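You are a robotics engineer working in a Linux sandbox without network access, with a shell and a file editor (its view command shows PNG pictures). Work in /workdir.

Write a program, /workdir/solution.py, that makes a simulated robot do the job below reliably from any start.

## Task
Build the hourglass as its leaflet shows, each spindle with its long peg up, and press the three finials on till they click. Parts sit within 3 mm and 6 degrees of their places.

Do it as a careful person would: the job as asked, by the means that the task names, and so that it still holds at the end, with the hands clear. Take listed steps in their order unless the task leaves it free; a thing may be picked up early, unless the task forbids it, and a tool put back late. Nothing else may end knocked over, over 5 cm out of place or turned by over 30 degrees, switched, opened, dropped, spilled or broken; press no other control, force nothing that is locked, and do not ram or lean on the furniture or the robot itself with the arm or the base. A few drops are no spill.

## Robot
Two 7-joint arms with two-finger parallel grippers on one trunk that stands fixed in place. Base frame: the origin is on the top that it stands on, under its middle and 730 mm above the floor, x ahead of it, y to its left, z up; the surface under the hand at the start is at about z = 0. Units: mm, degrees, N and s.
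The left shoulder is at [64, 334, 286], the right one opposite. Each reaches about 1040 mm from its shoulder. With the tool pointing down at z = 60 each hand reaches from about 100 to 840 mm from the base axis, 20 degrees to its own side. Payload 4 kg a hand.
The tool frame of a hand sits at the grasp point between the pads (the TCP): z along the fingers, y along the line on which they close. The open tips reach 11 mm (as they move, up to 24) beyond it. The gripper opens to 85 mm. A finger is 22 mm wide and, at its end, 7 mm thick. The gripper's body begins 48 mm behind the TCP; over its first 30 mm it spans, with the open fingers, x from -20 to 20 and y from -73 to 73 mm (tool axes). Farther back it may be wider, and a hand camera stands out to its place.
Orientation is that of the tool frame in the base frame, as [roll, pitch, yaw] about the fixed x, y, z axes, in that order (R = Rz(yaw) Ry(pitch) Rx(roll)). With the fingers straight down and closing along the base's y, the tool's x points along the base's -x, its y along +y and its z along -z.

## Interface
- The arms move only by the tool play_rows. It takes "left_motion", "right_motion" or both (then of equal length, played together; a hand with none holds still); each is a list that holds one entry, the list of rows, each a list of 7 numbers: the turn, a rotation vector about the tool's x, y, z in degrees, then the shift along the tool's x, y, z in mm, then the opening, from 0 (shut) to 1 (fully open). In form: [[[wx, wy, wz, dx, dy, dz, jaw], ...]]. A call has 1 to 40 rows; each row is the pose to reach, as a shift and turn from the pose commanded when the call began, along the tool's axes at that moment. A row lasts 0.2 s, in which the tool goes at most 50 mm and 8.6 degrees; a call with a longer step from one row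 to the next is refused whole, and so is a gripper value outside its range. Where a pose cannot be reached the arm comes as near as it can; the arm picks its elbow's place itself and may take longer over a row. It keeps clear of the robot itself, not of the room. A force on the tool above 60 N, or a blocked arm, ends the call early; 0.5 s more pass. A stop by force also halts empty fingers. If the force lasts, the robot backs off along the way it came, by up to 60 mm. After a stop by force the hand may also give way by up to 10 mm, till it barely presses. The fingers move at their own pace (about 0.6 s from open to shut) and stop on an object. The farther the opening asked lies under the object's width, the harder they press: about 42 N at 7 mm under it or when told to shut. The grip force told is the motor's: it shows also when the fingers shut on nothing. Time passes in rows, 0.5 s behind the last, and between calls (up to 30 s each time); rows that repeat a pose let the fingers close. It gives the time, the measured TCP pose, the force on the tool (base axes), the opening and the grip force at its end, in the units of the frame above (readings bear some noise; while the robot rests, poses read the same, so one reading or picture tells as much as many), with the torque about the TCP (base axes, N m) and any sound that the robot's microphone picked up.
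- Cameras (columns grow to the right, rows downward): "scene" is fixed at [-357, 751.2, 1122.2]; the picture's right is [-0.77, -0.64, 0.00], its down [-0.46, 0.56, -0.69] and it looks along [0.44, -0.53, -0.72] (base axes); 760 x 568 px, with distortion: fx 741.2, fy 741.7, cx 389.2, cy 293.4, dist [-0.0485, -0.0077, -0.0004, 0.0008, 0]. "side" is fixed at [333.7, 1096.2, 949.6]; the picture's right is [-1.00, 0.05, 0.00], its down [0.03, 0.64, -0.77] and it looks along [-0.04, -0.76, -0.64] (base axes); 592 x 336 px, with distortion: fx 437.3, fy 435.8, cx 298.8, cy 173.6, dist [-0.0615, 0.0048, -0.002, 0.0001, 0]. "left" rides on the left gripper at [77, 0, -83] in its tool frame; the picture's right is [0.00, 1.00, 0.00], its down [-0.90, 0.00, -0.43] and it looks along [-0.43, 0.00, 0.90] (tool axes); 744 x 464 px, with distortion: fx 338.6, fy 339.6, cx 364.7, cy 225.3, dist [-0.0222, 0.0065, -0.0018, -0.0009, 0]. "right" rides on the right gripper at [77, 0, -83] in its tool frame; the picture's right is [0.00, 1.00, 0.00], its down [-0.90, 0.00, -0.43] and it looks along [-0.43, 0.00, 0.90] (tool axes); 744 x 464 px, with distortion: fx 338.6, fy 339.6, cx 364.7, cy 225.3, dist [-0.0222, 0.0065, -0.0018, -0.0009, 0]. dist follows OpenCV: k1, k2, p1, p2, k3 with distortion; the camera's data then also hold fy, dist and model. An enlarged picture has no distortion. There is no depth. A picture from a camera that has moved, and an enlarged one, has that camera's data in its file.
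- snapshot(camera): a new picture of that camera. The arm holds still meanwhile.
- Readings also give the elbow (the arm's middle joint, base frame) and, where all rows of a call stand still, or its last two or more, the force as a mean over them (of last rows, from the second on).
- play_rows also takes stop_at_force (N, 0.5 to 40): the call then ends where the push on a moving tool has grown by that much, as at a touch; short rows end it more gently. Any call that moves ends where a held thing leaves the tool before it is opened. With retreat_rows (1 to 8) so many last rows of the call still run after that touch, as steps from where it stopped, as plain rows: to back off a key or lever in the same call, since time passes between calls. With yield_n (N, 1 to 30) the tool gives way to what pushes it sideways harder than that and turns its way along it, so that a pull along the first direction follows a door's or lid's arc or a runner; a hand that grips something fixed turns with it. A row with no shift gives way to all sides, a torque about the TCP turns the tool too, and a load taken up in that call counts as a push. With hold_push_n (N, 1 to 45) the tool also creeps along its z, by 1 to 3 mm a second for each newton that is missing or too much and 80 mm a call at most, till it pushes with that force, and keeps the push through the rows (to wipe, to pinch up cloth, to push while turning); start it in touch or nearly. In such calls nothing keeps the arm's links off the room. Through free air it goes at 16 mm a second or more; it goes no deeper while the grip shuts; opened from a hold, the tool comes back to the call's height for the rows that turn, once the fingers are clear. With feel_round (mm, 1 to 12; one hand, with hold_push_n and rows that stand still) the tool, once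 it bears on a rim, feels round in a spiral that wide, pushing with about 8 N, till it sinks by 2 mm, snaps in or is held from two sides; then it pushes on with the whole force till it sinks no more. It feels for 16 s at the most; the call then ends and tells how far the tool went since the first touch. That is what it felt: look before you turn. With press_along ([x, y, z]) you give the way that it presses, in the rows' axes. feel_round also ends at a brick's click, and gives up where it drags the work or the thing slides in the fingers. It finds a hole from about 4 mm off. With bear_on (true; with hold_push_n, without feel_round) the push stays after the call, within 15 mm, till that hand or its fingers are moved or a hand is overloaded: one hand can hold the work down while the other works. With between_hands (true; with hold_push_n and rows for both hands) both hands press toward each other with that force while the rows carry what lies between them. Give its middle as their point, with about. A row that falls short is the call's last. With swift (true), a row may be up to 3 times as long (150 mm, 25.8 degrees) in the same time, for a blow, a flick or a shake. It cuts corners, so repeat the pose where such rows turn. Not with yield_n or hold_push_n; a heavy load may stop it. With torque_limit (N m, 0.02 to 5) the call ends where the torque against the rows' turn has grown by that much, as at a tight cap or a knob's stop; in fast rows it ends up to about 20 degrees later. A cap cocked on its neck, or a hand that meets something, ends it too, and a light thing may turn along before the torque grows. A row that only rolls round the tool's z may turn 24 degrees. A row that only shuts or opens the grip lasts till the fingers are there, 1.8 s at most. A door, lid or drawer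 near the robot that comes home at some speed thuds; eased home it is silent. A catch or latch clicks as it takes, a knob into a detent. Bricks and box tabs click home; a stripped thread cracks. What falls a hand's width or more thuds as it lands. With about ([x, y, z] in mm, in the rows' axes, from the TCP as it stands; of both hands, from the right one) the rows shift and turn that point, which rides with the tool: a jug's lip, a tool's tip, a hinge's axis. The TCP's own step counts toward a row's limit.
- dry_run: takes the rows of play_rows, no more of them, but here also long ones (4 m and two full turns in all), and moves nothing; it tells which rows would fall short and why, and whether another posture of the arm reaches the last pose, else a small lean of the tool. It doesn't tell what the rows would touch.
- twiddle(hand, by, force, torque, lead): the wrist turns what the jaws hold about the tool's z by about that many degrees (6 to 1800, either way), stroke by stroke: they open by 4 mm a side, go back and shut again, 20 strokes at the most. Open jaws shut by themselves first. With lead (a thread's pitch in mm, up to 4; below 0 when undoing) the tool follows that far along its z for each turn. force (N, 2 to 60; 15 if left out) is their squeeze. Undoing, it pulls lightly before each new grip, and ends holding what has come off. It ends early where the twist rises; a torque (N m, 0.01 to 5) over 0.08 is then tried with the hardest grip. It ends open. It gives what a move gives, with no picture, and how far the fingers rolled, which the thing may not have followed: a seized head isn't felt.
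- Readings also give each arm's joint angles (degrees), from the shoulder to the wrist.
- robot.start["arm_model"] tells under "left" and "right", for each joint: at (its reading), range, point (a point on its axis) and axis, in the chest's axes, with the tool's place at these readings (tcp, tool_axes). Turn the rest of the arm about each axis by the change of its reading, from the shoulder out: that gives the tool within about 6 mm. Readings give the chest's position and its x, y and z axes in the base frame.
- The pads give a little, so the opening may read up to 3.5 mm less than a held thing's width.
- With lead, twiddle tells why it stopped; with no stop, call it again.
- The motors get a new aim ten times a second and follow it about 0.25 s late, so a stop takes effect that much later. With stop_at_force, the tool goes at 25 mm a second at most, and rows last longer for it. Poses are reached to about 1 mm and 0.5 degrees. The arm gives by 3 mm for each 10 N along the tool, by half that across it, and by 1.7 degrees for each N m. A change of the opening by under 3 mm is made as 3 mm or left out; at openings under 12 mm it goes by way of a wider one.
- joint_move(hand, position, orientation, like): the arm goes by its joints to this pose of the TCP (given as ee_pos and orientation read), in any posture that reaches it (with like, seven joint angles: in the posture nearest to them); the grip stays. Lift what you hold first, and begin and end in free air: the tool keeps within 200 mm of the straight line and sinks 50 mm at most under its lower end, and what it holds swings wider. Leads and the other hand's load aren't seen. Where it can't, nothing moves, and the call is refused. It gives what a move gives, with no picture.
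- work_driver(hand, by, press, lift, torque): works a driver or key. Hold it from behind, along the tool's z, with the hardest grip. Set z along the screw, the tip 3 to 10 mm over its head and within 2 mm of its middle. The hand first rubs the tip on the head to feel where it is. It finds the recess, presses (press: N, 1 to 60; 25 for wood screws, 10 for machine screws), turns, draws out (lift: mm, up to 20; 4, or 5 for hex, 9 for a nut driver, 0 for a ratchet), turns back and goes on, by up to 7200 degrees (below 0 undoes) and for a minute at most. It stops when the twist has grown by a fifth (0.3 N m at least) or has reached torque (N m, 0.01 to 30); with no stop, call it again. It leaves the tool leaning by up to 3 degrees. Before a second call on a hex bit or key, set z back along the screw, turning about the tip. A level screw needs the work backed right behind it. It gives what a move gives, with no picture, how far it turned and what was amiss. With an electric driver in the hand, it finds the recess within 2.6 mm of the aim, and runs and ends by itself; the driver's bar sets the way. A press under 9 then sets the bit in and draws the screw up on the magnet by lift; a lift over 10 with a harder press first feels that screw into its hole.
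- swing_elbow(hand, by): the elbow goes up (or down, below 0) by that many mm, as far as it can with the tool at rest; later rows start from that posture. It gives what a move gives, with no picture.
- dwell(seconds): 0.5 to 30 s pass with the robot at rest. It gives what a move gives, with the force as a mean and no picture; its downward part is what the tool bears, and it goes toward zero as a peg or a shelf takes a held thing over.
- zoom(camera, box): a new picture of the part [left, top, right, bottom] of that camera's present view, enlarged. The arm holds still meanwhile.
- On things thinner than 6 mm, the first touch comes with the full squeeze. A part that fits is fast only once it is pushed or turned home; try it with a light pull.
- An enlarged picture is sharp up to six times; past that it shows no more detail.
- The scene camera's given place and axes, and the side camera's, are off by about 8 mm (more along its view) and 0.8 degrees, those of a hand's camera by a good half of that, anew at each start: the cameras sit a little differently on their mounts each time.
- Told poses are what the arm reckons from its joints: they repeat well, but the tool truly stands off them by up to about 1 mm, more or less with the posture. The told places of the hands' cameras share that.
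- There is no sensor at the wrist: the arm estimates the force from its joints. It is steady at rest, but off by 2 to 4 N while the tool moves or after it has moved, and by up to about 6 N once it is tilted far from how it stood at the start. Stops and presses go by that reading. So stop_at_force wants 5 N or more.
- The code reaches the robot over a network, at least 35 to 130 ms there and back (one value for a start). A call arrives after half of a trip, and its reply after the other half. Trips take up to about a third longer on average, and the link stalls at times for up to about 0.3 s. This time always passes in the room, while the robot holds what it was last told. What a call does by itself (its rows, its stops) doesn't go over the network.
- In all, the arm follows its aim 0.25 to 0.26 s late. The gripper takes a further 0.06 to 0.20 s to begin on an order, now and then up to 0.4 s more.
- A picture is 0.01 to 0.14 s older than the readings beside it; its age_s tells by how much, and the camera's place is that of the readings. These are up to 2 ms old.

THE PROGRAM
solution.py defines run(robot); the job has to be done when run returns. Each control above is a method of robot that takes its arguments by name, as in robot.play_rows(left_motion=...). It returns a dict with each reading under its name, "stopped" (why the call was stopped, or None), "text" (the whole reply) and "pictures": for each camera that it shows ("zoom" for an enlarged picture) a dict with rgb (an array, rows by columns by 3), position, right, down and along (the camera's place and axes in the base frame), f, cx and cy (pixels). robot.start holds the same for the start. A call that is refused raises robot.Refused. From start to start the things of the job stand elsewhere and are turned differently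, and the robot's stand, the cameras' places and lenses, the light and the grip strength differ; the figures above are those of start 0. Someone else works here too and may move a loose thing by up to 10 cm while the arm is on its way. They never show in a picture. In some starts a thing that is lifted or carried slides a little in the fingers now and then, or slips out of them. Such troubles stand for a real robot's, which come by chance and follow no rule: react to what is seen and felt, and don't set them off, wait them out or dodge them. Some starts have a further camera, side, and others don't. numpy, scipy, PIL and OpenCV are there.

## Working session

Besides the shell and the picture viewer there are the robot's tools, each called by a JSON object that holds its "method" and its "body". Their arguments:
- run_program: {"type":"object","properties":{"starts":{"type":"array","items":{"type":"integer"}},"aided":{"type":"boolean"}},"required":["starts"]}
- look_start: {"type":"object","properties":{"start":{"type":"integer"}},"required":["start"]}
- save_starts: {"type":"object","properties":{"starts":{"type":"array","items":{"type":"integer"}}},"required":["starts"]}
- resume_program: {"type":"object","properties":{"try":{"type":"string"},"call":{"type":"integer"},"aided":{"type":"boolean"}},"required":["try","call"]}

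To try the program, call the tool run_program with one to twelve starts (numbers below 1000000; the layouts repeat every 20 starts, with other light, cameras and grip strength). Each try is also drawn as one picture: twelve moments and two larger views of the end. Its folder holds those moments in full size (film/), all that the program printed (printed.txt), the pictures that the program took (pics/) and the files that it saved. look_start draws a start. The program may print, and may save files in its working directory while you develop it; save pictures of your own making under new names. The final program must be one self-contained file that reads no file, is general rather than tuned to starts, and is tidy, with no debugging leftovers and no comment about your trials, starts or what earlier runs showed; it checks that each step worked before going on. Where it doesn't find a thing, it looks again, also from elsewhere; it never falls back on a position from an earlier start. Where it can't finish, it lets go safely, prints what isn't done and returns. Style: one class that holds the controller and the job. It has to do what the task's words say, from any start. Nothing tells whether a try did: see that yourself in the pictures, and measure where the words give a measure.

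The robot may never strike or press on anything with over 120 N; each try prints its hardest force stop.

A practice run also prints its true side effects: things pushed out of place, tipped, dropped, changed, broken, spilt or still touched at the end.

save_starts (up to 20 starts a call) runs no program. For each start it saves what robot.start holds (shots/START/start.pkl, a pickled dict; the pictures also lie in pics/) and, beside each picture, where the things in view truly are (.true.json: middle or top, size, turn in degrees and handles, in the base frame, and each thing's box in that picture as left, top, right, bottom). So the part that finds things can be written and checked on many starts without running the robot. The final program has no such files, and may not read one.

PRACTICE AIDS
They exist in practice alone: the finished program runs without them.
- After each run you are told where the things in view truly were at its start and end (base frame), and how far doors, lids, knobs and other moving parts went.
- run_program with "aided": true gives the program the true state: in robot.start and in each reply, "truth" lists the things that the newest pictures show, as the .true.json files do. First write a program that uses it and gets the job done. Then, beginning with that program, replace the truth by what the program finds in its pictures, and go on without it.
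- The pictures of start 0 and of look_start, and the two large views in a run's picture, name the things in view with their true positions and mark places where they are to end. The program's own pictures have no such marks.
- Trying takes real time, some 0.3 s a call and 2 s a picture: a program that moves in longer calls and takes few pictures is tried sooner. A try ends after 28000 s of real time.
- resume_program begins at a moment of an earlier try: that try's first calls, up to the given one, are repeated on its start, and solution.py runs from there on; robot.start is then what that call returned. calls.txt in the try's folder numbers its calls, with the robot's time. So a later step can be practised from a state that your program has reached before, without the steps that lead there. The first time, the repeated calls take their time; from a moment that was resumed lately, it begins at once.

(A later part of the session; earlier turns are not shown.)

```bash
cd /workdir; cat src/22_fit.py src/40_look.py
```

```text
def visible_edges(view, bodies, screens):
    """The edges of bodies (kind, pose) that neither they nor the screens hide."""
    eye = view.pose[:3, 3]
    shapes = [(shape, pose @ place) for kind, pose in bodies
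              for shape, place in [(kind, np.eye(4))] + DETAILS.get(kind, [])]
    points, across, outward = (np.concatenate(column) for column in zip(*(edges_of(*shape, eye) for shape in shapes)))
    ways = (points + 0.4 * outward)[:, None] + unit(eye - points)[:, None] * (0.08 * np.arange(3, 50)[:, None] ** 2)
    shown = in_picture(view, project(view, points))
    for kind, pose in bodies + screens:
        shown[shown] = ~within(OPAQUE.get(kind, kind), pose, ways[shown]).any(1)
    for _, pose, size in view.fingers:
        start, ends = ((place - pose[:3, 3]) @ pose[:3, :3] for place in (eye, points))
        shares = (np.array([[[-1]], [[1]]]) * size[:3] - start) / (ends - start + 1e-9)
        shown &= shares.min(0).max(1) > np.minimum(shares.max(0).min(1), 1)
    return points[shown], across[shown]


def nearest_steps(view, points, across, reach):
    """How far across each edge the picture shows a step in shade, and how well that step suits."""
    pixel = np.linalg.norm(points - view.pose[:3, 3], axis=1).mean() / view.lens[0, 0]
    blur = max(pixel, reach / 3, 0.2)
    reach = max(reach, pixel)
    offsets = np.arange(-(count := int(5 * reach / blur) + 6), count + 1) * blur / 2
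    along = np.cross(across, unit(points - view.pose[:3, 3]))
    lines = points[:, None] + across[:, None] * offsets[:, None]
    shades = cv2.blur(view.shades, (size := 2 * int(0.5 * blur / pixel + 0.4) + 1, size))
    samples = sum(cv2.remap(shades, project(view, lines + side * along[:, None]).astype(np.float32), None,
                            cv2.INTER_LINEAR, borderMode=cv2.BORDER_REPLICATE) for side in (-0.5, 0, 0.5)) / 3
    slope = np.linalg.norm(gaussian_filter1d(samples, 1.5, axis=1, order=1) * [6, 6, 4], axis=2)
    before, here, after = slope[:, :-2], slope[:, 1:-1], slope[:, 2:]
    places = offsets[1:-1] + blur / 2 * summit(before, here, after)
    faint = 0.04 + 2 * np.quantile(slope, 0.3)
    peaks = (here >= before) & (here > after)
    suits = peaks * here ** 2 / (here ** 2 + faint ** 2) * np.exp(-(places / reach) ** 2 / 2)
    best = (suits * here ** 0.5).argmax(1)[:, None]
    return np.take_along_axis(places, best, 1)[:, 0], np.take_along_axis(suits, best, 1)[:, 0]


def nudge(frame, twist):
    """The move of a shift and a turn that are given in a frame."""
    return frame @ pose_of(twist[:3], turn(twist[3:])) @ np.linalg.inv(frame)


def effects_of(frame, view, points, across):
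    """How far points go across their edges for each shift and turn of a body in its frame, and of the camera."""
    def effects(axes):
        return np.c_[across @ axes[:3, :3], np.radians(np.cross(points - axes[:3, 3], across)) @ axes[:3, :3]]

    return np.hstack([effects(frame), -effects(view.pose)])


def corrected(view, change):
    """A view with its camera shifted and turned on its mount."""
    return SimpleNamespace(**vars(view) | {'pose': view.pose @ nudge(np.eye(4), change)})


def settle(change, spread, effects, misses, weights):
    """A least squares step: the change that mends the misses and keeps within its spread."""
    weighted = (effects * spread).T * weights
    normal = weighted @ effects * spread + np.eye(12)
    return change + spread * np.linalg.solve(normal, weighted @ misses - change / spread)


def fit_bodies(views, bodies, pose, slack, screens=(), reach=3.0, frame=None):
    """Moves bodies (kind, place within the pose) as one till their edges lie on those of the views.

    slack: how far they may shift along, and turn about, the axes of the frame (the base's axes at the first body's
    centre, if none is given). The views tell the same of their camera.
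    Gives the new pose, the camera's correction, and the count and the share of the edges that were found.
    """
    frame = pose_of(centre_of(bodies[0][0], pose @ bodies[0][1])) if frame is None else frame
    change = np.zeros(12)
    for reach in np.r_[np.geomspace(reach, 0.5, 5), 0.5, 0.5]:
        moved, rows = nudge(frame, change[:6]) @ pose, []
        for view in (corrected(view, change[6:]) for view in views):
            points, across = visible_edges(view, [(kind, moved @ place) for kind, place in bodies], list(screens))
            if len(points) < 15:
                return SimpleNamespace(pose=pose, correction=np.zeros(6), count=0, share=0.0)
            rows.append((effects_of(frame, view, points, across), *nearest_steps(view, points, across, reach)))
        effects, misses, found = map(np.concatenate, zip(*rows))
        weights = found / reach ** 2 * min(TRUSTED * len(views) / len(found), 1)
        change = settle(change, np.r_[slack, views[0].slack], effects, misses, weights)
    pose = nudge(frame, change[:6]) @ pose
    return SimpleNamespace(pose=pose, correction=change[6:], count=len(found), share=found.mean())


def hollow_end(views, pose):
    """Which end of a seat's pose has the hollow: 1 the upper, -1 the lower, 0 if no view looks squarely enough at one.

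    The closed end is evenly light; at the open end the rim stands out from the hollow.
    """
    verdicts = [(0, 0)]
    for view in views:
        eye = carry_over(np.linalg.inv(pose), view.pose[:3, 3])
        end, height = (1, SEAT_HEIGHT) if eye[2] > SEAT_HEIGHT / 2 else (-1, 0)
        facing, pixel = abs(unit(eye - UP * height)[2]), np.linalg.norm(eye) / view.lens[0, 0]
        spoke = np.array([[radius, 0, height] for radius in (11, 12, 13, 16, 16.5, 17)])
        pixels = project(view, carry_over(pose, spoke @ turn([[0, 0, angle] for angle in range(0, 360, 5)])))
        if facing > 0.3 and pixel < 1.5 and in_picture(view, pixels).all():
            light = cv2.remap(view.shades[..., 2], pixels.astype(np.float32), None, cv2.INTER_LINEAR)
            hollow, rim = light.reshape(12, -1, 2, 3).mean((1, 3)).T
            verdicts.append((facing, end if np.abs(rim - hollow).mean() > 0.14 else -end))
    return max(verdicts)[1]


def fit_part(views, kind, pose, *arguments, **options):
    """The fit of one part, with the evidence that it is there: above zero, it is."""
    fit = fit_bodies(views, [(kind, np.eye(4))], pose, *arguments, **options)
    fit.kind, fit.evidence = kind, (fit.share - LEAST_SHARE[kind]) * fit.count / len(views)
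    fit.end = hollow_end([corrected(view, fit.correction) for view in views], fit.pose) if kind == 'seat' else 1
    if fit.end < 0:
        fit.pose = fit.pose @ SEAT_TURNED_OVER
    return fit


def fit_camera(views, kind, poses):
    """The fit of a camera's correction to views of a part on the table, given the pose that each view suggests."""
    frame, slack, rows = pose_of(poses[0][:3, 3]), (20, 20, 0.02, 0.02, 0.02, 4), []
    for view, pose in zip(views, poses):
        points, across, _ = edges_of(kind, poses[0], view.pose[:3, 3])
        misses = ((carry_over(pose @ np.linalg.inv(poses[0]), points) - points) * across).sum(1)
        rows.append((effects_of(frame, view, points, across), misses, np.full(len(points), 10 / len(points))))
    change = settle(np.zeros(12), np.r_[slack, CAMERA_SLACK], *map(np.concatenate, zip(*rows)))
    pose, correction = nudge(frame, change[:6]) @ poses[0], change[6:]
    for reach in (4, 3, 2):
        moved = [corrected(view, correction) for view in views]
        pose = turned_to_holes(moved[0], kind, pose) if kind in DISCS else pose
        fit = fit_part(moved, kind, at_rest(kind, pose), slack, reach=reach)
        pose, correction = fit.pose, correction + fit.correction
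    fit.correction = correction
    return fit

    # ------------------------------------------------------------------------------------- looking

    def view(self, hand, bodies=None, margin=12):
        """A new view from a hand's camera; given bodies (kind, pose), an enlarged one of them."""
        if bodies:
            wide, eye = self.robot.start['pictures'][hand], self.tool(hand) @ self.mount[hand]
            size = np.array(np.shape(wide['rgb'])[1::-1])
            points = np.concatenate([carry_over(pose, rings_of(kind)) for kind, pose in bodies])
            pixels = np.clip(project(SimpleNamespace(pose=eye, lens=lens_of(wide)), points), 0, size)
            spare = margin * wide['f'] / np.linalg.norm(points.mean(0) - eye[:3, 3])
            half = size / 2 * np.clip(((np.ptp(pixels, axis=0) + 2 * spare) / size).max(), 0.2, 0.99)
            middle = np.clip((pixels.min(0) + pixels.max(0)) / 2, half, size - half)
            box = np.r_[middle - half, middle + half].astype(int).tolist()
            view = view_of(self.call('zoom', camera=hand, box=box)['pictures']['zoom'])
        else:
            view = view_of(self.call('snapshot', camera=hand)['pictures'][hand])
        view.hand, view.pose, view.slack = hand, self.tool(hand) @ self.mount[hand], CAMERA_SLACK
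        view.fingers = [finger for either in HANDS for finger in finger_blocks(self.tool(either), self.width(either))]
        view.balls = [np.concatenate(column) for column in zip(*map(self.arm_now, HANDS))]
        view.blind = covered_by(view, *view.balls)
        return self.calibrated(view)

    def calibrated(self, view):
        if view.hand in self.correction:
            view = corrected(view, self.correction[view.hand])
            view.slack = CAMERA_SLACK / 1000
        return view

    def in_sight(self, eyes, target):
        """Whether nothing stands between each eye and the target."""
        ways = target + (eyes - target)[:, None] * np.linspace(0.15, 0.9, 30)[:, None]
        clear = np.ones(len(ways), bool)
        for solid in self.solids()[1:]:
            clear &= distance_to_solid(ways, solid).min(1) > 5
        return clear & (self.clutter.query(ways, distance_upper_bound=20)[0].min(1) > 12 if self.clutter else True)

    def watch(self, target, distances, hands, steps=((0, 0, 0),), rolls=range(0, 360, 60), aside=0, earlier=()):
        """Brings a camera to look down at a target, away from earlier eyes, with room for steps in its own axes."""
        ways = [turn([0, 0, angle]) @ turn([0, lean, 0]) @ UP for lean in (10, 25, 42) for angle in range(0, 360, 45)]
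        eyes = np.array([target + way * distance for way in ways for distance in distances])
        costs = np.array([angle_between(way, UP) / 2 for way in ways for _ in distances])
        costs += 100 * ~self.in_sight(eyes, target)
        costs += sum(60 * (np.linalg.norm(eyes - eye, axis=1) < 200) for eye in earlier)
        cameras = [pose_of(eye, axes_from(target - eye, [1, 0, 0]) @ turn([0, 0, roll]) @ turn([-10, aside, 0]))
                   for eye in eyes for roll in rolls]
        plans = [self.plan(hand, [[camera @ pose_of(step) @ np.linalg.inv(self.mount[hand]) for step in steps]
                                  for camera in cameras], JAW_SPAN, costs=np.repeat(costs, len(rolls)), least=10)
                 for hand in hands if not self.load[hand]]
        for plan in sorted(filter(None, plans), key=lambda plan: plan.cost + 40 * self.in_the_way(plan)):
            with contextlib.suppress(RuntimeError):
                self.travel(plan)
                self.slide(plan.hand, opening=JAW_SPAN)
                return plan
        return None

    def scan(self, target, distances, hands=HANDS, earlier=()):
        """Three views of a target from places close together, or none if no camera gets there."""
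        plan = self.watch(target, distances, hands, ((45, 0, 0), (0, 0, 0), (0, 45, 0)), earlier=earlier)
        if not plan:
            return []
        views = [self.view(plan.hand)]
        for pose in plan.poses[1:]:
            self.slide(plan.hand, pose, wait=1)
            views.append(self.view(plan.hand))
        return views

    def recognise(self, views, wanted, slack, near=None, wary=True):
        """The fits of wanted parts to the views, the best first.

        slack: how far they may be off a rest, up and in tilt. wary: passes over what clutter should hide.
        """
        fits, tried = [], []
        for overlap, kind, pose in sightings(views[0], wanted):
            centre = centre_of(kind, pose)
            if near is not None and np.linalg.norm(centre - near) > 140:
                continue
            if wary and self.behind_clutter(views[0], kind, centre):
                continue
            rivals = [rival for rival in tried if np.linalg.norm(centre_of(*rival[:2]) - centre) < 30]
            outdone = len(rivals) > 7 or any(overlap < earlier - 0.15 for _, _, earlier in rivals)
            if outdone or any(other == kind and abs(place[2, 3] - pose[2, 3]) < 1
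                              and angle_between(place[:3, 2], pose[:3, 2]) < 25 for other, place, _ in rivals):
                continue
            tried.append((kind, pose, overlap))
            if kind in DISCS:
                pose = turned_to_holes(views[0], kind, pose)
            fits.append(fit_part(views, kind, pose, (4, 4, *slack, slack[1], 5), self.screens(centre)))
        return sorted((fit for fit in fits if fit.evidence > 0), key=lambda fit: -fit.evidence)

    def screens(self, centre):
        """The built parts that may hide what stands at a place."""
        bodies = [(part.kind, part.pose) for part in self.built()]
        return bodies if len(bodies) > 1 and np.linalg.norm(self.foot().pose[:3, 3] - centre) < 300 else []

    def behind_clutter(self, view, kind, centre):
        """Whether clutter covers a place, so that the part that seems to stand there is a picture on a leaflet."""
        ways = np.linspace([centre, centre], [view.pose[:3, 3], centre + 300 * UP], 60).reshape(-1, 3)
        ways = ways[ways[:, 2] > 2 * centre[2] + BULK[kind][0][0] + 12]
        return bool(self.clutter) and self.clutter.query(ways)[0].min(initial=99) < 9

    # ---------------------------------------------------------------------- finding room and parts

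    def fence_in(self):
        """Draws the hands back. Till more is seen, the arms keep to the room that they take up, high over the table."""
        self.ground = 280
        for hand in HANDS:
            tool = self.tool(hand)
            self.slide(hand, shifted(tool, np.r_[-60 * unit(tool[:2, 3]), 20]), opening=JAW_SPAN)
            self.rise(hand, max(self.ground + 50 - tool[2, 3], 0))
        shoulders = np.array([arm.shoulder for arm in self.arms.values()]), [130, 130]
        centres, radii = (np.concatenate(column) for column in zip(shoulders, *map(self.arm_now, HANDS)))
        reach = centres[:, :2] @ HEADINGS.T + radii[:, None] + 25
        self.walls, self.sills = reach.max(0), reach[centres[:, 2] - radii < SILL_HIGH].max(0)

    def map_room(self, views):
        """Adds what a scan shows to the cloud of things round about. No wall stands nearer than what two scans show."""
        points = 10 * np.unique(np.round(stereo_points(views[1], views[::2]) / 10), axis=0)
        centres, radii = views[1].balls
< truncated lines 253-260 >
...        reach, self.farthest = np.sort([np.sort(spots @ HEADINGS.T, axis=0)[-20] - 15, self.farthest], axis=0)
            self.walls, self.sills = np.maximum(self.walls, reach), np.maximum(self.sills, reach - SILL_DEPTH)
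        self.sort_cloud()

    def review(self, target):
        """Looks afresh at the clutter round a place."""
        if views := self.scan(target, (330, 400, 470)):
            near = np.linalg.norm((self.cloud - target)[:, :2], axis=1) < 150
            self.cloud = self.cloud[~(near & np.all([shows(view, self.cloud) for view in views], 0))]
            self.map_room(views)

    def sort_cloud(self):
        """What stands tall in the cloud, other than the parts, is clutter to keep clear of."""
        for part in self.parts:
            for bulk in BULK[part.kind]:
                blur = np.where(self.cloud[:, 2] < 90, 65, 32)
                self.cloud = self.cloud[distance_to_solid(self.cloud, cylinder('', part.pose, *bulk)) > blur]
        tall = self.cloud[self.cloud[:, 2] > 40]
        if len(tall) > 20:
            self.clutter = cKDTree(tall[cKDTree(tall).query_ball_point(tall, 30, return_length=True) > 12])

    def unexplored(self, scans):
        """A spot next to clutter that no scan has shown, if there is one."""
        spots = self.clutter.data if self.clutter else np.zeros((0, 3))
        spots = spots[self.distance_to_walls(spots) > 40]
        spots = np.concatenate([spots + step for step in 80 * np.r_[np.eye(3), -np.eye(3)[:2]]])
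        spots = spots[(spots[:, 2] < 330) & (np.linalg.norm(spots, axis=1) < 950)]
        for views in scans:
            spots = spots[~np.all([shows(view, spots) for view in views], 0)]
        if len(spots) <= 60:
            return None
        return spots[cKDTree(spots).query_ball_point(spots, 150, return_length=True).argmax()]

    def stations(self, scans):
        """Places to scan, with the hands to do it: below each hand, round the table, then what is left to see."""
        for hand in HANDS:
            yield self.tool(hand)[:3, 3] * [1, 1, 0] + [80, 0, 0], [hand]
        for station in STATIONS:
            yield station, HANDS
        for _ in range(4):
            if (spot := self.unexplored(scans)) is not None:
                yield spot, HANDS

    def take_stock(self, scans):
        """Lists the parts afresh, as they lie before the work begins."""
        self.parts, self.rails, self.last_seen = [], [], {}
        usual = {kind: rests[:1] for kind, rests in RESTS.items()}
        fits = [fit for views in scans for fit in self.recognise(list(map(self.calibrated, views)), usual, (0.5, 0.1))]
        for fit in sorted(fits, key=lambda fit: -fit.evidence):
            if fit.kind in self.missing() and not any(overlapping(fit, part) for part in self.parts):
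                self.note(fit.kind, at_rest(fit.kind, fit.pose))
        self.sort_cloud()

    def survey(self):
        """Looks over the whole table from high up, calibrates the cameras, and reads the parts' places anew."""
        self.fence_in()
        scans = []
        for target, hands in self.stations(scans):
            if views := self.scan(target, (480, 580, 680), hands):
                scans.append(views)
                self.map_room(views)
        self.ground = 0
        self.take_stock(scans)
        for hand in HANDS:
            self.calibrate(hand)
        self.take_stock(scans)

    def views_round(self, hand, part):
        """Enlarged views of a part, each with the camera turned another way, and the pose that each suggests."""
        for roll, distance, aside in ((0, 170, 15), (90, 280, -20), (180, 170, -15), (270, 280, 20)):
            if self.watch(centre_of(part.kind, part.pose), (distance, distance + 50), [hand],
                          rolls=(roll - 20, roll, roll + 20), aside=aside):
                self.measure_part(hand, part)
                yield self.view(hand, [(part.kind, part.pose)], 25), part.pose

    def calibrate(self, hand):
        """Finds how a camera sits on its mount, from views of one part all round."""
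        home, fits = [330, self.arms[hand].shoulder[1] / 2, 0], []
        dislike = {'foot': 0, 'top': 0, 'spindle': 150, 'seat': 300, 'finial': 400, 'glass': 600}
        for part in sorted(self.parts, key=lambda part: np.linalg.norm(part.pose[:3, 3] - home) + dislike[part.kind]):
            with contextlib.suppress(RuntimeError):
                if len(looks := list(self.views_round(hand, part))) > 2:
                    views, poses = zip(*looks)
                    fits += [fit_camera(views, kind, poses) for kind in (DISCS if part.kind in DISCS else [part.kind])]
            if any(fit.share > 0.68 for fit in fits) or len(fits) > 5:
                break
        if not any(fit.share > 0.55 for fit in fits):
            raise RuntimeError(f'the {hand} camera cannot be calibrated')
        self.correction[hand] = max(fits, key=lambda fit: fit.share).correction

    def lookouts(self, near):
        """Scans of a place from two sides, then round about it, then over the whole table."""
        for hand in HANDS:
            self.park(hand)
        near, eyes = near * [1, 1, 0], []
        around = [near + 200 * turn([0, 0, angle])[:, 0] for angle in (0, 180, 60, 240, 120, 300)]
        for number, target in enumerate([near, near, *around, near] + list(STATIONS)):
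            if views := self.scan(target, (330, 400, 470) if number < 9 else (450, 550), earlier=eyes):
                eyes.append(views[0].pose[:3, 3])
                yield views

    def could_lie(self, fit):
        """Whether a loose part could lie as fitted: on the table, the cradle or what is built, and not in a part."""
        floor, centre = carry_over(fit.pose, rings_of(fit.kind))[:, 2].min(), centre_of(fit.kind, fit.pose)
        bearers = [part.pose for part in self.built()] + [pose for _, pose, _ in self.rails if floor < 36]
        borne = any(np.linalg.norm(centre[:2] - pose[:2, 3]) < 80 for pose in bearers)
        return -6 < floor and (floor < 16 or borne) and not any(overlapping(fit, part) for part in self.parts)

    def finds(self, views, kind, near=None):
        """The fits of a loose part of this kind, however it may lie."""
        floors = (0, FOOT_FACE) + PERCHES.get(kind, ())
        rests = [(floor + height, tilt) for floor in floors for height, tilt in RESTS[kind]]
        first = without(views[0], [part for part in self.parts if SHADES[part.kind] == SHADES[kind]])
        fits = self.recognise([first, *views[1:]], {kind: rests}, (2, 6), near, wary=False)
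        return list(filter(self.could_lie, fits))

    def examine(self, find, scan):
        """Looks at a find from further sides, if a camera gets there. Gives the fits to all views, with their merit."""
        views, kind, centre = scan[::2], find.kind, centre_of(find.kind, find.pose)
        for _ in range(2):
            if plan := self.watch(centre, (240, 310, 380), HANDS, earlier=[view.pose[:3, 3] for view in views[1:]]):
                views.append(self.view(plan.hand))
        if len(views) < 3:
            return
        guesses = [find] + [guess for view in views[2:] for guess in self.finds([view], kind, centre)[:5]]
        for guess, resting in itertools.product(guesses, (True, False)):
            pose = at_rest(kind, guess.pose, 3) if resting else guess.pose
            slack = (5, 5, 0.3, 0.1, 0.1, 5) if resting else (5, 5, 5, 10, 10, 5)
            for reach in (5 if resting else 9, 3):
                pose = (fit := fit_part(views, kind, pose, slack, self.screens(centre), reach)).pose
            crowded = self.clutter and self.clutter.query(centre_of(kind, pose))[0] < BULK[kind][0][0] + 5
            fit.merit = fit.share + 0.04 * resting - 0.1 * bool(crowded)
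            if self.could_lie(fit):
                yield fit

    def search(self, kind, place):
        """Finds a missing part, content with less the longer that takes. It may also have fallen into its place."""
        fits, examined = [], []
        for number, views in enumerate(self.lookouts(self.last_seen.pop(kind, np.array([330.0, 0, 0])))):
            if self.foot() and self.in_place(views, kind, place):
                self.note(kind, self.foot().pose @ place).place = place
                return
            enough = np.interp(number, [1, 9], [GOOD_SHARE[kind] - 0.04, LEAST_SHARE[kind] + 0.04])
            for find in self.finds(views, kind) + self.finds(views[::-1], kind):
                repeats = sum(overlapping(find, earlier) for earlier in examined)
                if repeats <= number // 4 and all(fit.merit < enough for fit in fits):
                    examined.append(find)
                    fits += self.examine(find, views)
            if fits and (fit := max(fits, key=lambda fit: fit.merit)).merit >= enough:
                self.note(kind, at_rest(kind, fit.pose)).stray = True
                return self.sort_cloud()
        self.vain_searches += 1
        raise RuntimeError(f'a {kind} is nowhere to be seen')

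    def find_assembly(self):
        """Finds the foot, with all that is built on it, after it has been moved."""
        disc = max((part for part in self.built() if part.kind in DISCS), key=lambda part: part.place[2, 3])
        bodies = [(part.kind, part.place) for part in self.built()]
        for views in self.lookouts(disc.pose[:3, 3]):
            poses = [fit.pose @ spin(angle) @ np.linalg.inv(disc.place) for angle in (0, 120, 240)
                     for fit in self.recognise(views, {disc.kind: [(disc.place[2, 3], 0)]}, (0.5, 0.1))]
            fits = [fit_bodies(views, bodies, pose, (2, 2, 0.5, 0.1, 0.1, 2)) for pose in poses]
            if fits and (fit := max(fits, key=lambda fit: fit.share)).share > 0.55:
                return self.move_assembly(at_rest('foot', fit.pose))
        self.vain_searches += 1
        raise RuntimeError('the foot is nowhere to be seen')

    # ------------------------------------------------------------------------- measuring close by

    def measure_part(self, hand, part):
        """Measures a loose part below a hand. One that isn't there is struck off."""
        views, centre = [self.view(hand)], centre_of(part.kind, part.pose)
        rest = part.pose[2, 3], angle_between(part.pose[:3, 2], UP)
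        fits = self.recognise(views, {part.kind: [rest]}, (0.3, 0.3), centre)
        fits.append(fit_part(views, part.kind, part.pose, (3, 3, 0.3, 0.3, 0.3, 3), self.screens(centre)))
        fits = [fit for fit in fits if fit.share > 0.8 * LEAST_SHARE[part.kind]
                and not any(overlapping(fit, other) for other in self.parts if other is not part)]
        if not fits:
            self.strike_off(part)
            raise RuntimeError(f'the {part.kind} is not where it was')
        fit = max(fits, key=lambda fit: fit.share - np.linalg.norm(centre_of(part.kind, fit.pose) - centre) / 1000)
        if not fit.end and fit.pose[:3, 2] @ part.pose[:3, 2] < 0:
            fit.pose = fit.pose @ SEAT_TURNED_OVER
        part.pose = aligned(part.kind, at_rest(part.kind, fit.pose), part.pose)

    def measure_load(self, hand):
        """Measures how a part sits between the fingers: it may have slid or swung."""
        load = self.load[hand]
        views = [self.view(hand, [(load.kind, self.tool(hand) @ load.pose)], 15)]
        tool = self.tool(hand)
        pads = tool @ pose_of([0, 0, tip_reach(GRIP[load.kind][0]) - GRIP[load.kind][2]])
        leans = (0, 6, -6) if load.kind == 'glass' else (0,)
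        slack = (1.5, 0.6, 2.5, 0.5 + max(leans) / 2, 3, 1 if load.kind == 'top' else 1e-3)

        def best_of(poses, reaches):
            fits = (fit_part(views, load.kind, pose, slack, reach=reach, frame=pads)
                    for pose, reach in itertools.product(poses, reaches))
            return max(fits, key=lambda fit: fit.evidence)

        def slid(sags, swings):
            return [shifted(nudge(pads, [0, 0, 0, lean, swing, 0]) @ tool @ load.pose, -UP * sag)
                    for sag, swing, lean in itertools.product(sags, swings, leans)]

        fit = best_of(slid([0], (0, 5, -5)), (1.2, 3))
        if fit.share < GOOD_SHARE[load.kind]:
            other = best_of(slid((0, -5, 5, 10, 18), (0, 10, -10, 20, -20, 32, -32, 45, -45)), [3])
            fit = other if other.share > fit.share + 0.03 else fit
        if load.kind == 'top':
            for angles in (range(-18, 19, 3), (0, 1, -1)):
                fit = best_of([fit.pose @ spin(angle) for angle in angles], [2])
        if fit.evidence > 0:
            load.pose = np.linalg.inv(tool) @ fit.pose

    def measure_hosts(self, views, kind, pose=None):
        """Measures the parts that take one of this kind, which may hide them from a pose. Tells whether they show."""
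        kinds, known = {*HOSTS[kind], 'spindle'} - {'glass'}, at_rest('foot', self.foot().pose)
        hosts = [(part.kind, part.place) for part in self.built() if part.kind in kinds]
        screens = [(part.kind, part.pose) for part in self.built() if part.kind not in kinds]
        screens += [] if pose is None else [(kind, pose)]

        def fit_from(start, reach=3):
            return fit_bodies(views, hosts, start, (3, 3, 0.5, 0.1, 0.1, 3), screens, reach)

        fit = fit_from(known)
        if fit.count and fit.share < 0.55:
            steps = [np.zeros(3)] + [5.5 * turn([0, 0, heading])[:, 0] for heading in range(0, 360, 60)]
            nudged = (fit_from(shifted(known, step) @ spin(angle), 4) for step in steps for angle in (0, 6, -6))
            other = fit_from(max(nudged, key=lambda fit: fit.share).pose)
            fit = other if other.share > max(fit.share + 0.06, 0.55) else fit
        if fit.share > 0.42:
            self.move_assembly(fit.pose)
        return fit.share > 0.42

    def measure_assembly(self, hand, kind):
        """Measures the assembly from above the place of a part. If it doesn't show, it is looked for from elsewhere."""
        load = self.load[hand]
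        views = [self.view(hand, [(part.kind, part.pose) for part in self.built() if part.kind in HOSTS[kind]])]
        if not self.measure_hosts(views, kind, load and self.tool(hand) @ load.pose) and not self.foot_confirmed:
            self.find_assembly()
            self.foot_confirmed = True
            raise RuntimeError('the foot had to be looked for')
        self.foot_confirmed = False

    def in_place(self, views, kind, place):
        """Whether the views show a part of this kind in its place."""
        self.measure_hosts(views, kind, self.foot().pose @ place)
        pose, others = self.foot().pose @ place, [(part.kind, part.pose) for part in self.built()]
        fit = fit_part(views, kind, pose, (0.5, 0.5, 3, 2, 2, 1 if kind == 'top' else 1e-3), others, 2)
        off = (centre_of(kind, fit.pose) - centre_of(kind, pose)) / [3, 3, np.clip(DEPTH[kind] / 2, 3, 4.5)]
        return fit.share > PLACED_SHARE[kind] and np.linalg.norm(off) < 1 and angle_between(fit.pose[:3, 2], UP) < 5
```

```bash
cd /workdir; cat src/50_job.py src/90_run.py
```

```text
    # ------------------------------------------------------------------------------------ handling

    def take_plan(self, hand, part, grasp):
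        """The best way to come down on a part with a grasp, turned about the part's axis. It shuns what has missed."""
        width, pose = width_for(part.kind, grasp), part.pose
        if abs(pose[2, 2]) <= 0.95 and part.kind != 'top':
            pose = aligned(part.kind, pose, pose_of(rotation=turn([0, -90, 0])))
        floor = carry_over(pose, rings_of(part.kind))[:, 2].min() + 1.5
        touch = ['table', part.name] + [other.name for other in self.built() if other.kind in DISCS and floor > 10]
        touch += [solid[0] for solid in self.solids() if top_of(solid) < floor + 1]
        angles = range(0, 360, 120) if part.kind == 'top' else range(5 * self.setbacks % 15, 360, 15)
        tools = [pose @ spin(angle) @ grasp for angle in angles]
        tools = [shifted(tool, UP * max(floor - lowest_tip(tool, width), 0)) for tool in tools
                 if angle_between(tool[:3, 2], -UP) < 56 and abs(tool[2, 1]) < 0.3]
        tools = [tool for tool in tools if self.shuts_freely(tool, width, touch) and self.misses_like(tool) < 2]
        costs = np.array([angle_between(tool[:3, 2], -UP) + 100 * abs(tool[2, 1]) + 500 * self.misses_like(tool)
                          for tool in tools])
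        strokes = [[shifted(tool, UP * height) for height in (75, 25, 0)] for tool in tools]
        plans = (self.plan(hand, strokes, width + play, touch=touch, costs=costs) for play in (18, 8))
        return next(filter(None, plans), None)

    def shuts_freely(self, tool, width, touch):
        """Whether nothing but the things named comes between the fingers as they shut to this width."""
        tips = carry_over(tool, [[0, side * (width / 2 + 6), tip_reach(width) - 2] for side in (1, -1)])
        return all(distance_to_solid(tips, solid).min() > 4.5 for solid in self.solids() if solid[0] not in touch)

    def misses_like(self, tool):
        """How often the fingers have missed a part at about this place and along this line."""
        return sum(np.linalg.norm((miss - tool)[:3, 3]) < 20 and abs(miss[:3, 1] @ tool[:3, 1]) > 0.9
                   for miss in self.misses)

    def put_plan(self, hand, load, place):
        """The best way to bring a held part to its place: a look from above, down into it, and away."""
        grasp, depth = np.linalg.inv(load.pose), DEPTH[load.kind]
        width, _, _, lowest = GRIP[load.kind]
        if angle_between(grasp[:3, 2], -UP) > 55 or lowest_tip(grasp, width) < lowest - 1.5:
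            return None
        target, outward = self.foot().pose @ place, self.foot().pose[:3, :3] @ place[:3, 3] * [1, 1, 0] / HOLE_CIRCLE
        tools = [target @ spin(angle) @ grasp for angle in range(0, 360, 120 if load.kind == 'top' else 15)]
        tools = [tool for tool in tools if abs(tool[:3, 1] @ outward) < 0.75]
        strokes, back = [], {'top': 45, 'finial': 15}.get(load.kind, 0)
        for tool in tools:
            aside = 25 * outward if load.kind == 'spindle' else -tool[:3, 0] * [1, 1, 0] * back
            strokes.append([shifted(tool, step) for step in (aside + UP * (depth + 25), UP * (depth + 5), 0, UP * 75)])
        costs = np.array([angle_between(tool[:3, 2], -UP) + 15 * (1 - tool[:3, 0] @ outward) for tool in tools])
        if load.kind == 'spindle' and strokes:
            eyes = np.array([(stroke[0] @ self.mount[hand])[:3, 3] for stroke in strokes])
            marks = [carry_over(self.foot().pose @ spin(angle), [58, 0, FOOT_FACE]) for angle in range(0, 360, 45)]
            costs += 120 * np.mean([~self.in_sight(eyes, mark) for mark in marks], 0)
        touch = [part.name for part in self.built() if part.kind in HOSTS[load.kind]]
        return self.plan(hand, strokes, width + 12, load, touch, costs)

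    def holding(self, part, grasp):
        return SimpleNamespace(part=part, kind=part.kind, pose=np.linalg.inv(grasp), balks=0)

    def best_grasp(self, hand, part, place):
        """The grasp with which a hand would best put a spindle in its place, and the cost; or None."""
        plans = (self.put_plan(hand, self.holding(part, grasp_on(part.kind, tilt)), place) for tilt in TILTS[:7])
        return next(filter(None, plans), None)

    def best_offer(self, kind, parts, place):
        """The plan to take one of these parts with the hand and grasp that lead best to its place, and that part."""
        offers = []
        for (cost, grasp), hand in itertools.product(grasps_on(kind), HANDS):
            if offers and min(offers)[0] < 2 * cost + 60:
                break
            if plans := [(plan, part) for part in parts if (plan := self.take_plan(hand, part, grasp))]:
                plan, part = min(plans, key=lambda offer: offer[0].cost)
                onward = (self.best_grasp(OTHER[hand], part, place) if kind == 'spindle'
                          else self.put_plan(hand, self.holding(part, grasp), place))
                offers.append((cost + plan.cost + (onward.cost if onward else 300), len(offers), plan, part))
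        return min(offers)[2:] if offers else None

    def fetch(self, kind, place):
        """Picks up a part of this kind, one that has strayed first."""
        parts = [part for part in self.parts if part.kind == kind and part.place is None]
        if not parts or kind in self.last_seen:
            return self.search(kind, place)
        for choice in ([part for part in parts if part.stray], [part for part in parts if not part.stray]):
            if offer := self.best_offer(kind, choice, place):
                return self.take(*offer)
        if self.setbacks % 12 == 3:
            self.review(centre_of(kind, parts[0].pose))
        elif self.setbacks % 4 == 3:
            self.push_clear(parts[0])
        raise RuntimeError(f'neither hand can get at the {kind}')

    def push_plan(self, hand, part):
        """The best way to push a part from where it lies out into free room, with the shut fingers."""
        centre, outline = centre_of(part.kind, part.pose), carry_over(part.pose, rings_of(part.kind))
        strokes, costs = [], []
        for heading in range(0, 360, 15):
            way = turn([0, 0, heading])[:, 0]
            room = self.room_at(centre + way * np.c_[[0, 15, 40, 90]], part)
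            if room.min() <= room[0] - 2:
                continue
            start = np.r_[centre[:2], 0] + way * (((outline - centre) @ way).min() - 18)
            for quarter, tilt in itertools.product((90, 270, 0, 180), (0, 20, -20, 40, -40)):
                tool = pose_of(start) @ spin(heading + quarter) @ shut_tips(tilt)
                tool = shifted(tool, UP * (outline[:, 2].min() + 3 - lowest_tip(tool, 0)))
                strokes.append([shifted(tool, step) for step in (60 * UP, 0, 40 * way, 100 * way, 100 * way + 60 * UP)])
                costs.append(abs(tilt) + 20 * (quarter % 180 == 0) + 2 * max(130 - room[-1], 0))
        return self.plan(hand, strokes, 0, touch=['table', part.name], costs=np.array(costs))

    def push_clear(self, part):
        """Pushes a part that cannot be gripped, if that is possible. It is then looked for anew."""
        if plans := [plan for hand in HANDS if (plan := self.push_plan(hand, part))]:
            plan = min(plans, key=lambda plan: plan.cost)
            self.travel(plan)
            self.slide(plan.hand, opening=0, wait=2)
            if self.lower(plan.hand, plan.poses[1], 30) < 5:
                self.slide(plan.hand, plan.poses[3], pace=5, stop_at_force=10)
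            self.rise(plan.hand, 60)
        self.strike_off(part)

    def take(self, plan, part):
        """Measures a part from above, grips it and lifts it."""
        hand, grasp = plan.hand, np.linalg.inv(part.pose) @ plan.poses[-1]
        self.travel(plan)
        self.slide(hand, opening=plan.opening)
        self.measure_part(hand, part)
        goal = part.pose @ grasp
        self.as_planned(goal, plan.poses[-1])
        self.slide(hand, shifted(goal, UP * 75))
        if self.lower(hand, goal, 25) > 12 or not self.grip(hand, part):
            self.slide(hand, opening=plan.opening)
            self.rise(hand, 75)
            self.strike_off(part)
            self.misses.append(goal)
            raise RuntimeError(f'the {hand} hand has missed the {part.kind}')
        self.rise(hand, 55)

    def as_planned(self, goal, planned):
        """Insists that a measured goal lies so near to the planned one that the plan still holds."""
        shift, twist = gap_between(planned, goal)
        if np.linalg.norm(shift) > 10 or np.linalg.norm(twist) > 8:
            raise RuntimeError('things have shifted since the move was planned')

    def grip(self, hand, part):
        """Shuts the fingers on a part, and tells whether they have it."""
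        self.slide(hand, opening=0, wait=3)
        pose = np.linalg.inv(self.tool(hand)) @ part.pose
        if abs(self.width(hand) - width_for(part.kind, np.linalg.inv(pose))) > 4:
            return False
        across = centre_of(part.kind, pose)[1] if part.kind != 'spindle' else pose[1, 3]
        self.load[hand] = self.holding(part, np.linalg.inv(shifted(pose, [0, -across, 0])))
        return True

    def let_go(self, hand, opening):
        """Eases off, opens the fingers and leaves the part where it is."""
        load, self.load[hand] = self.load[hand], None
        load.part.pose = self.tool(hand) @ load.pose
        if (push := self.state[hand + '_ft_force'][2]) > 5:
            self.rise(hand, 0.3 * (push - 2))
        self.slide(hand, opening=opening, wait=2)

    def meetings(self, giver, grasp):
        """Pairs of plans by which both hands meet on a spindle, low over the table."""
        taker, load = OTHER[giver], self.load[giver]
        side, foot = np.sign(self.arms[taker].shoulder[1]), self.foot().pose[:3, 3]
        spots = np.array(list(itertools.product((250, 330, 410), range(-240, 241, 120), (130, 230, 330))), float)
        dislike = np.abs(spots - [350, 0, 0]) @ [1, 1, 3] + np.linalg.norm(spots - foot, axis=1) / 2
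        for spot in spots[np.argsort(dislike)]:
            for axis in ([0, side, 1], [0, side, 1.7], [-0.7, side, 1.3], [0.7, side, 1.3]):
                poses = [pose_of(spot, axes_from(axis, UP)) @ spin(angle) for angle in range(0, 360, 30)]
                tools = [[tool] for pose in poses if (tool := pose @ np.linalg.inv(load.pose))[2, 2] < -0.3]
                if giving := self.plan(giver, tools, 0, load, least=25):
                    pose = giving.poses[0] @ load.pose
                    along, across = pose[:3, 2], np.cross(giving.poses[0][:3, 2], pose[:3, 2])
                    goals = [pose_of(pose[:3, 3], axes_from(along, across * way)) @ grasp for way in (1, -1)]
                    strokes = [[shifted(goal, along * back) for back in (70, 35, 0)] for goal in goals]
                    centres, radii, _ = self.balls(giver, giving.track, 40, None)
                    if taking := self.plan(taker, strokes, 40, other=(centres[0], radii), least=5):
                        yield giving, taking

    def hand_over(self, giver, place):
        """Passes a spindle to the other hand, which takes it from its upper end. Tells whether that is possible."""
        taker, load = OTHER[giver], self.load[giver]
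        onward = self.best_grasp(taker, load.part, place)
        if not onward or abs(load.pose[2, 2]) > 0.6 or np.linalg.inv(load.pose)[2, 3] > 30:
            return False
        pairs = list(itertools.islice(self.meetings(giver, np.linalg.inv(onward.load.pose)), 6))
        if not pairs:
            return False
        giving, taking = min(pairs, key=lambda pair: pair[0].cost + pair[1].cost)
        grasp = np.linalg.inv(giving.poses[0] @ load.pose) @ taking.poses[-1]
        self.travel(giving)
        self.travel(taking, make_room=False)
        self.slide(taker, opening=40)
        self.measure_load(giver)
        load.part.pose = self.tool(giver) @ load.pose
        goal = load.part.pose @ grasp
        self.as_planned(goal, taking.poses[-1])
        before = shifted(goal, load.part.pose[:3, 2] * 55)
        self.slide(taker, before)
        if self.slide(taker, goal, pace=5, stop_at_force=10)['stopped'] or not self.grip(taker, load.part):
            self.slide(taker, opening=40)
            self.slide(taker, before, pace=15)
            raise RuntimeError(f'the {taker} hand has missed the spindle')
        self.load[giver] = None
        self.slide(giver, opening=40, wait=2)
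        self.slide(giver, self.tool(giver) @ pose_of([0, 0, -70]), pace=20)
        return True

    def set_down(self, hand):
        """Sets a held part on a free spot between the arms, upright if it can, so that it may be taken anew."""
        load = self.load[hand]
        spots = np.array(list(itertools.product(range(220, 461, 60), range(-240, 241, 60), [40])), float)
        dislike = np.linalg.norm(spots - [330, 0, 40], axis=1) / 8 + np.maximum(140 - self.room_at(spots, load.part), 0)
        rests, targets, costs = [(9, 90), (20, 80)] if load.kind == 'spindle' else RESTS[load.kind], [], []
        for spot, cost in zip(spots[np.argsort(dislike)[:8]], np.sort(dislike)):
            for (height, tilt), heading in itertools.product(rests, range(0, 360, 30)):
                for roll in range(0, 360, 180) if 0 < tilt < 180 else [0]:
                    rest = pose_of(UP * height, turn([0, 0, heading]) @ turn([0, tilt, 0]))
                    tool = aligned_grasp(rest, roll, load)
                    if angle_between(tool[:3, 2], -UP) < (82 if load.kind == 'spindle' else 66):
                        targets.append(shifted(tool, (spot - centre_of(load.kind, rest)) * [1, 1, 0]))
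                        costs.append(cost + 2 * tilt + 20 * height * (load.kind == 'spindle') + 30 * rest[0, 2])
        plan = self.plan(hand, [[shifted(tool, UP * height) for height in (40, 0, 75)] for tool in targets],
                         GRIP[load.kind][0] + 16, load, ['table'], np.array(costs))
        if not plan:
            raise RuntimeError(f'there is no spot to set the {load.kind} on')
        target = plan.poses[1] @ load.pose
        self.travel(plan)
        self.measure_load(hand)
        goal = target @ np.linalg.inv(load.pose)
        self.as_planned(goal, plan.poses[1])
        self.lower(hand, goal, 15, 4)
        self.let_go(hand, plan.opening)
        load.part.pose = target
        self.rise(hand, 75)

    # ------------------------------------------------------------------------------------ building

    def insert(self, plan, place):
        """Lowers a held part into its place, lets go of it and looks whether it sits there."""
        hand, load, part = plan.hand, plan.load, plan.load.part
        turned_place = np.linalg.inv(self.foot().pose) @ plan.poses[2] @ load.pose
        self.travel(plan)
        self.slide(hand)
        self.measure_load(hand)
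        self.measure_assembly(hand, load.kind)
        goal, depth = self.foot().pose @ turned_place @ np.linalg.inv(load.pose), DEPTH[load.kind]
        self.as_planned(goal, plan.poses[2])
        clicks, enough = self.clicks, min(depth / 2, 4.5)
        self.lower(hand, goal, depth + 5, 6)
        for coaxing in ({}, {'feel_round': 3}):
            if self.tool(hand)[2, 3] - goal[2, 3] > enough and self.clicks == clicks:
                self.bear_down(hand, 10, **coaxing)
        if not -4.5 < self.tool(hand)[2, 3] - goal[2, 3] <= enough and self.clicks == clicks:
            load.balks += 1
            self.slide(hand, shifted(goal, UP * (depth + 25)), pace=10)
            if load.balks == 2:
                self.find_assembly()
            raise RuntimeError(f'the {load.kind} does not come to rest in its place')
        if load.kind == 'finial':
            self.press(hand, clicks, [15])
        self.let_go(hand, plan.opening)
        self.rise(hand, 75)
        part.clicked = load.kind == 'finial' and self.clicks > clicks
        if not part.clicked and not self.in_place([self.view(hand, [(load.kind, part.pose)], 45)], load.kind, place):
            self.strike_off(part)
            raise RuntimeError(f'the {load.kind} is not seen in its place')
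        part.place, part.pose = place, self.foot().pose @ place

    def press(self, hand, clicks, pushes):
        """Presses down on one spot, harder and harder, till more than so many clicks have been heard."""
        spot = self.tool(hand)
        for push in pushes:
            if self.clicks <= clicks:
                self.bear_down(hand, push, shifted(spot, UP * (self.tool(hand)[2, 3] - spot[2, 3])))

    def press_plan(self, hand, part):
        """The best way to bring the shut finger tips down on a finial; tilted ones bear with their lower edge."""
        crest = part.pose @ pose_of(UP * BULK['finial'][0][2])
        turns = list(itertools.product(range(0, 360, 15), TILTS))
        tools = [crest @ spin(angle) @ shut_tips(tilt, np.clip(-tilt / 2, -12, 12)) for angle, tilt in turns]
        return self.plan(hand, [[shifted(tool, UP * 45), tool] for tool in tools], 0, touch=[part.name],
                         costs=np.array([5 * abs(tilt) for _, tilt in turns]))

    def press_home(self, part):
        """Presses a finial that sits on its peg till it clicks."""
        plans = [plan for hand in HANDS if (plan := self.press_plan(hand, part))]
        if not plans:
            raise RuntimeError('neither hand can get at the finial')
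        plan = min(plans, key=lambda plan: plan.cost)
        hand, stance, clicks = plan.hand, np.linalg.inv(part.pose) @ plan.poses[1], self.clicks
        self.slide(hand, opening=0, wait=2)
        self.travel(plan)
        self.measure_assembly(hand, 'finial')
        self.as_planned(part.pose @ stance, plan.poses[1])
        if abs(self.lower(hand, part.pose @ stance, 15, 5)) < 8:
            self.press(hand, clicks, (15, 25, 35, 45))
        self.rise(hand, 60)
        part.clicked = self.clicks > clicks
        if not part.clicked:
            raise RuntimeError('the finial does not click')

    def advance(self, kind, place):
        """Does the next thing that a step of the leaflet needs."""
        hand = next((hand for hand in HANDS if self.load[hand]), None)
        if not self.foot():
            self.search('foot', np.eye(4))
        elif not hand:
            self.fetch(kind, place)
        elif self.load[hand].balks < 3 and (plan := self.put_plan(hand, self.load[hand], place)):
            self.insert(plan, place)
        elif kind != 'spindle' or not self.hand_over(hand, place):
            self.set_down(hand)

    def persist(self, attempts, done, action, *arguments):
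        """Repeats an action, whatever setbacks it meets, till something is done. Tells whether it is."""
        self.setbacks, self.misses = 0, []
        for _ in range(attempts):
            if done():
                break
            try:
                action(*arguments)
            except (RuntimeError, ValueError, self.robot.Refused) as setback:
                self.setbacks += 1
                print(f'Setback: {setback}.')
        return done()

    def build(self):
        self.survey()
        for kind, place in LEAFLET:
            self.persist(ATTEMPTS, lambda: self.part_at(place) or self.vain_searches > 2, self.advance, kind, place)
            if not (part := self.part_at(place)):
                return
            if kind == 'finial':
                self.persist(8, lambda: part.clicked, self.press_home, part)

    def undone(self):
        return [kind for kind, place in LEAFLET
                if not (part := self.part_at(place)) or kind == 'finial' and not part.clicked]

    def finish(self):
        """Sets down what is still held, takes the hands away and tells how the job stands."""
        for hand in HANDS:
            self.persist(5, lambda: not self.load[hand], self.set_down, hand)
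            self.persist(3, lambda: self.tool(hand)[2, 3] > 350, self.park, hand)
        print('Not done: ' + ', '.join(self.undone()) + '.' if self.undone() else 'The hourglass is built.')


def run(robot):
    builder = HourglassBuilder(robot)
    try:
        builder.build()
    except (RuntimeError, ValueError, robot.Refused) as trouble:
        print(f'Giving up: {trouble}.')
    finally:
        builder.finish()
```

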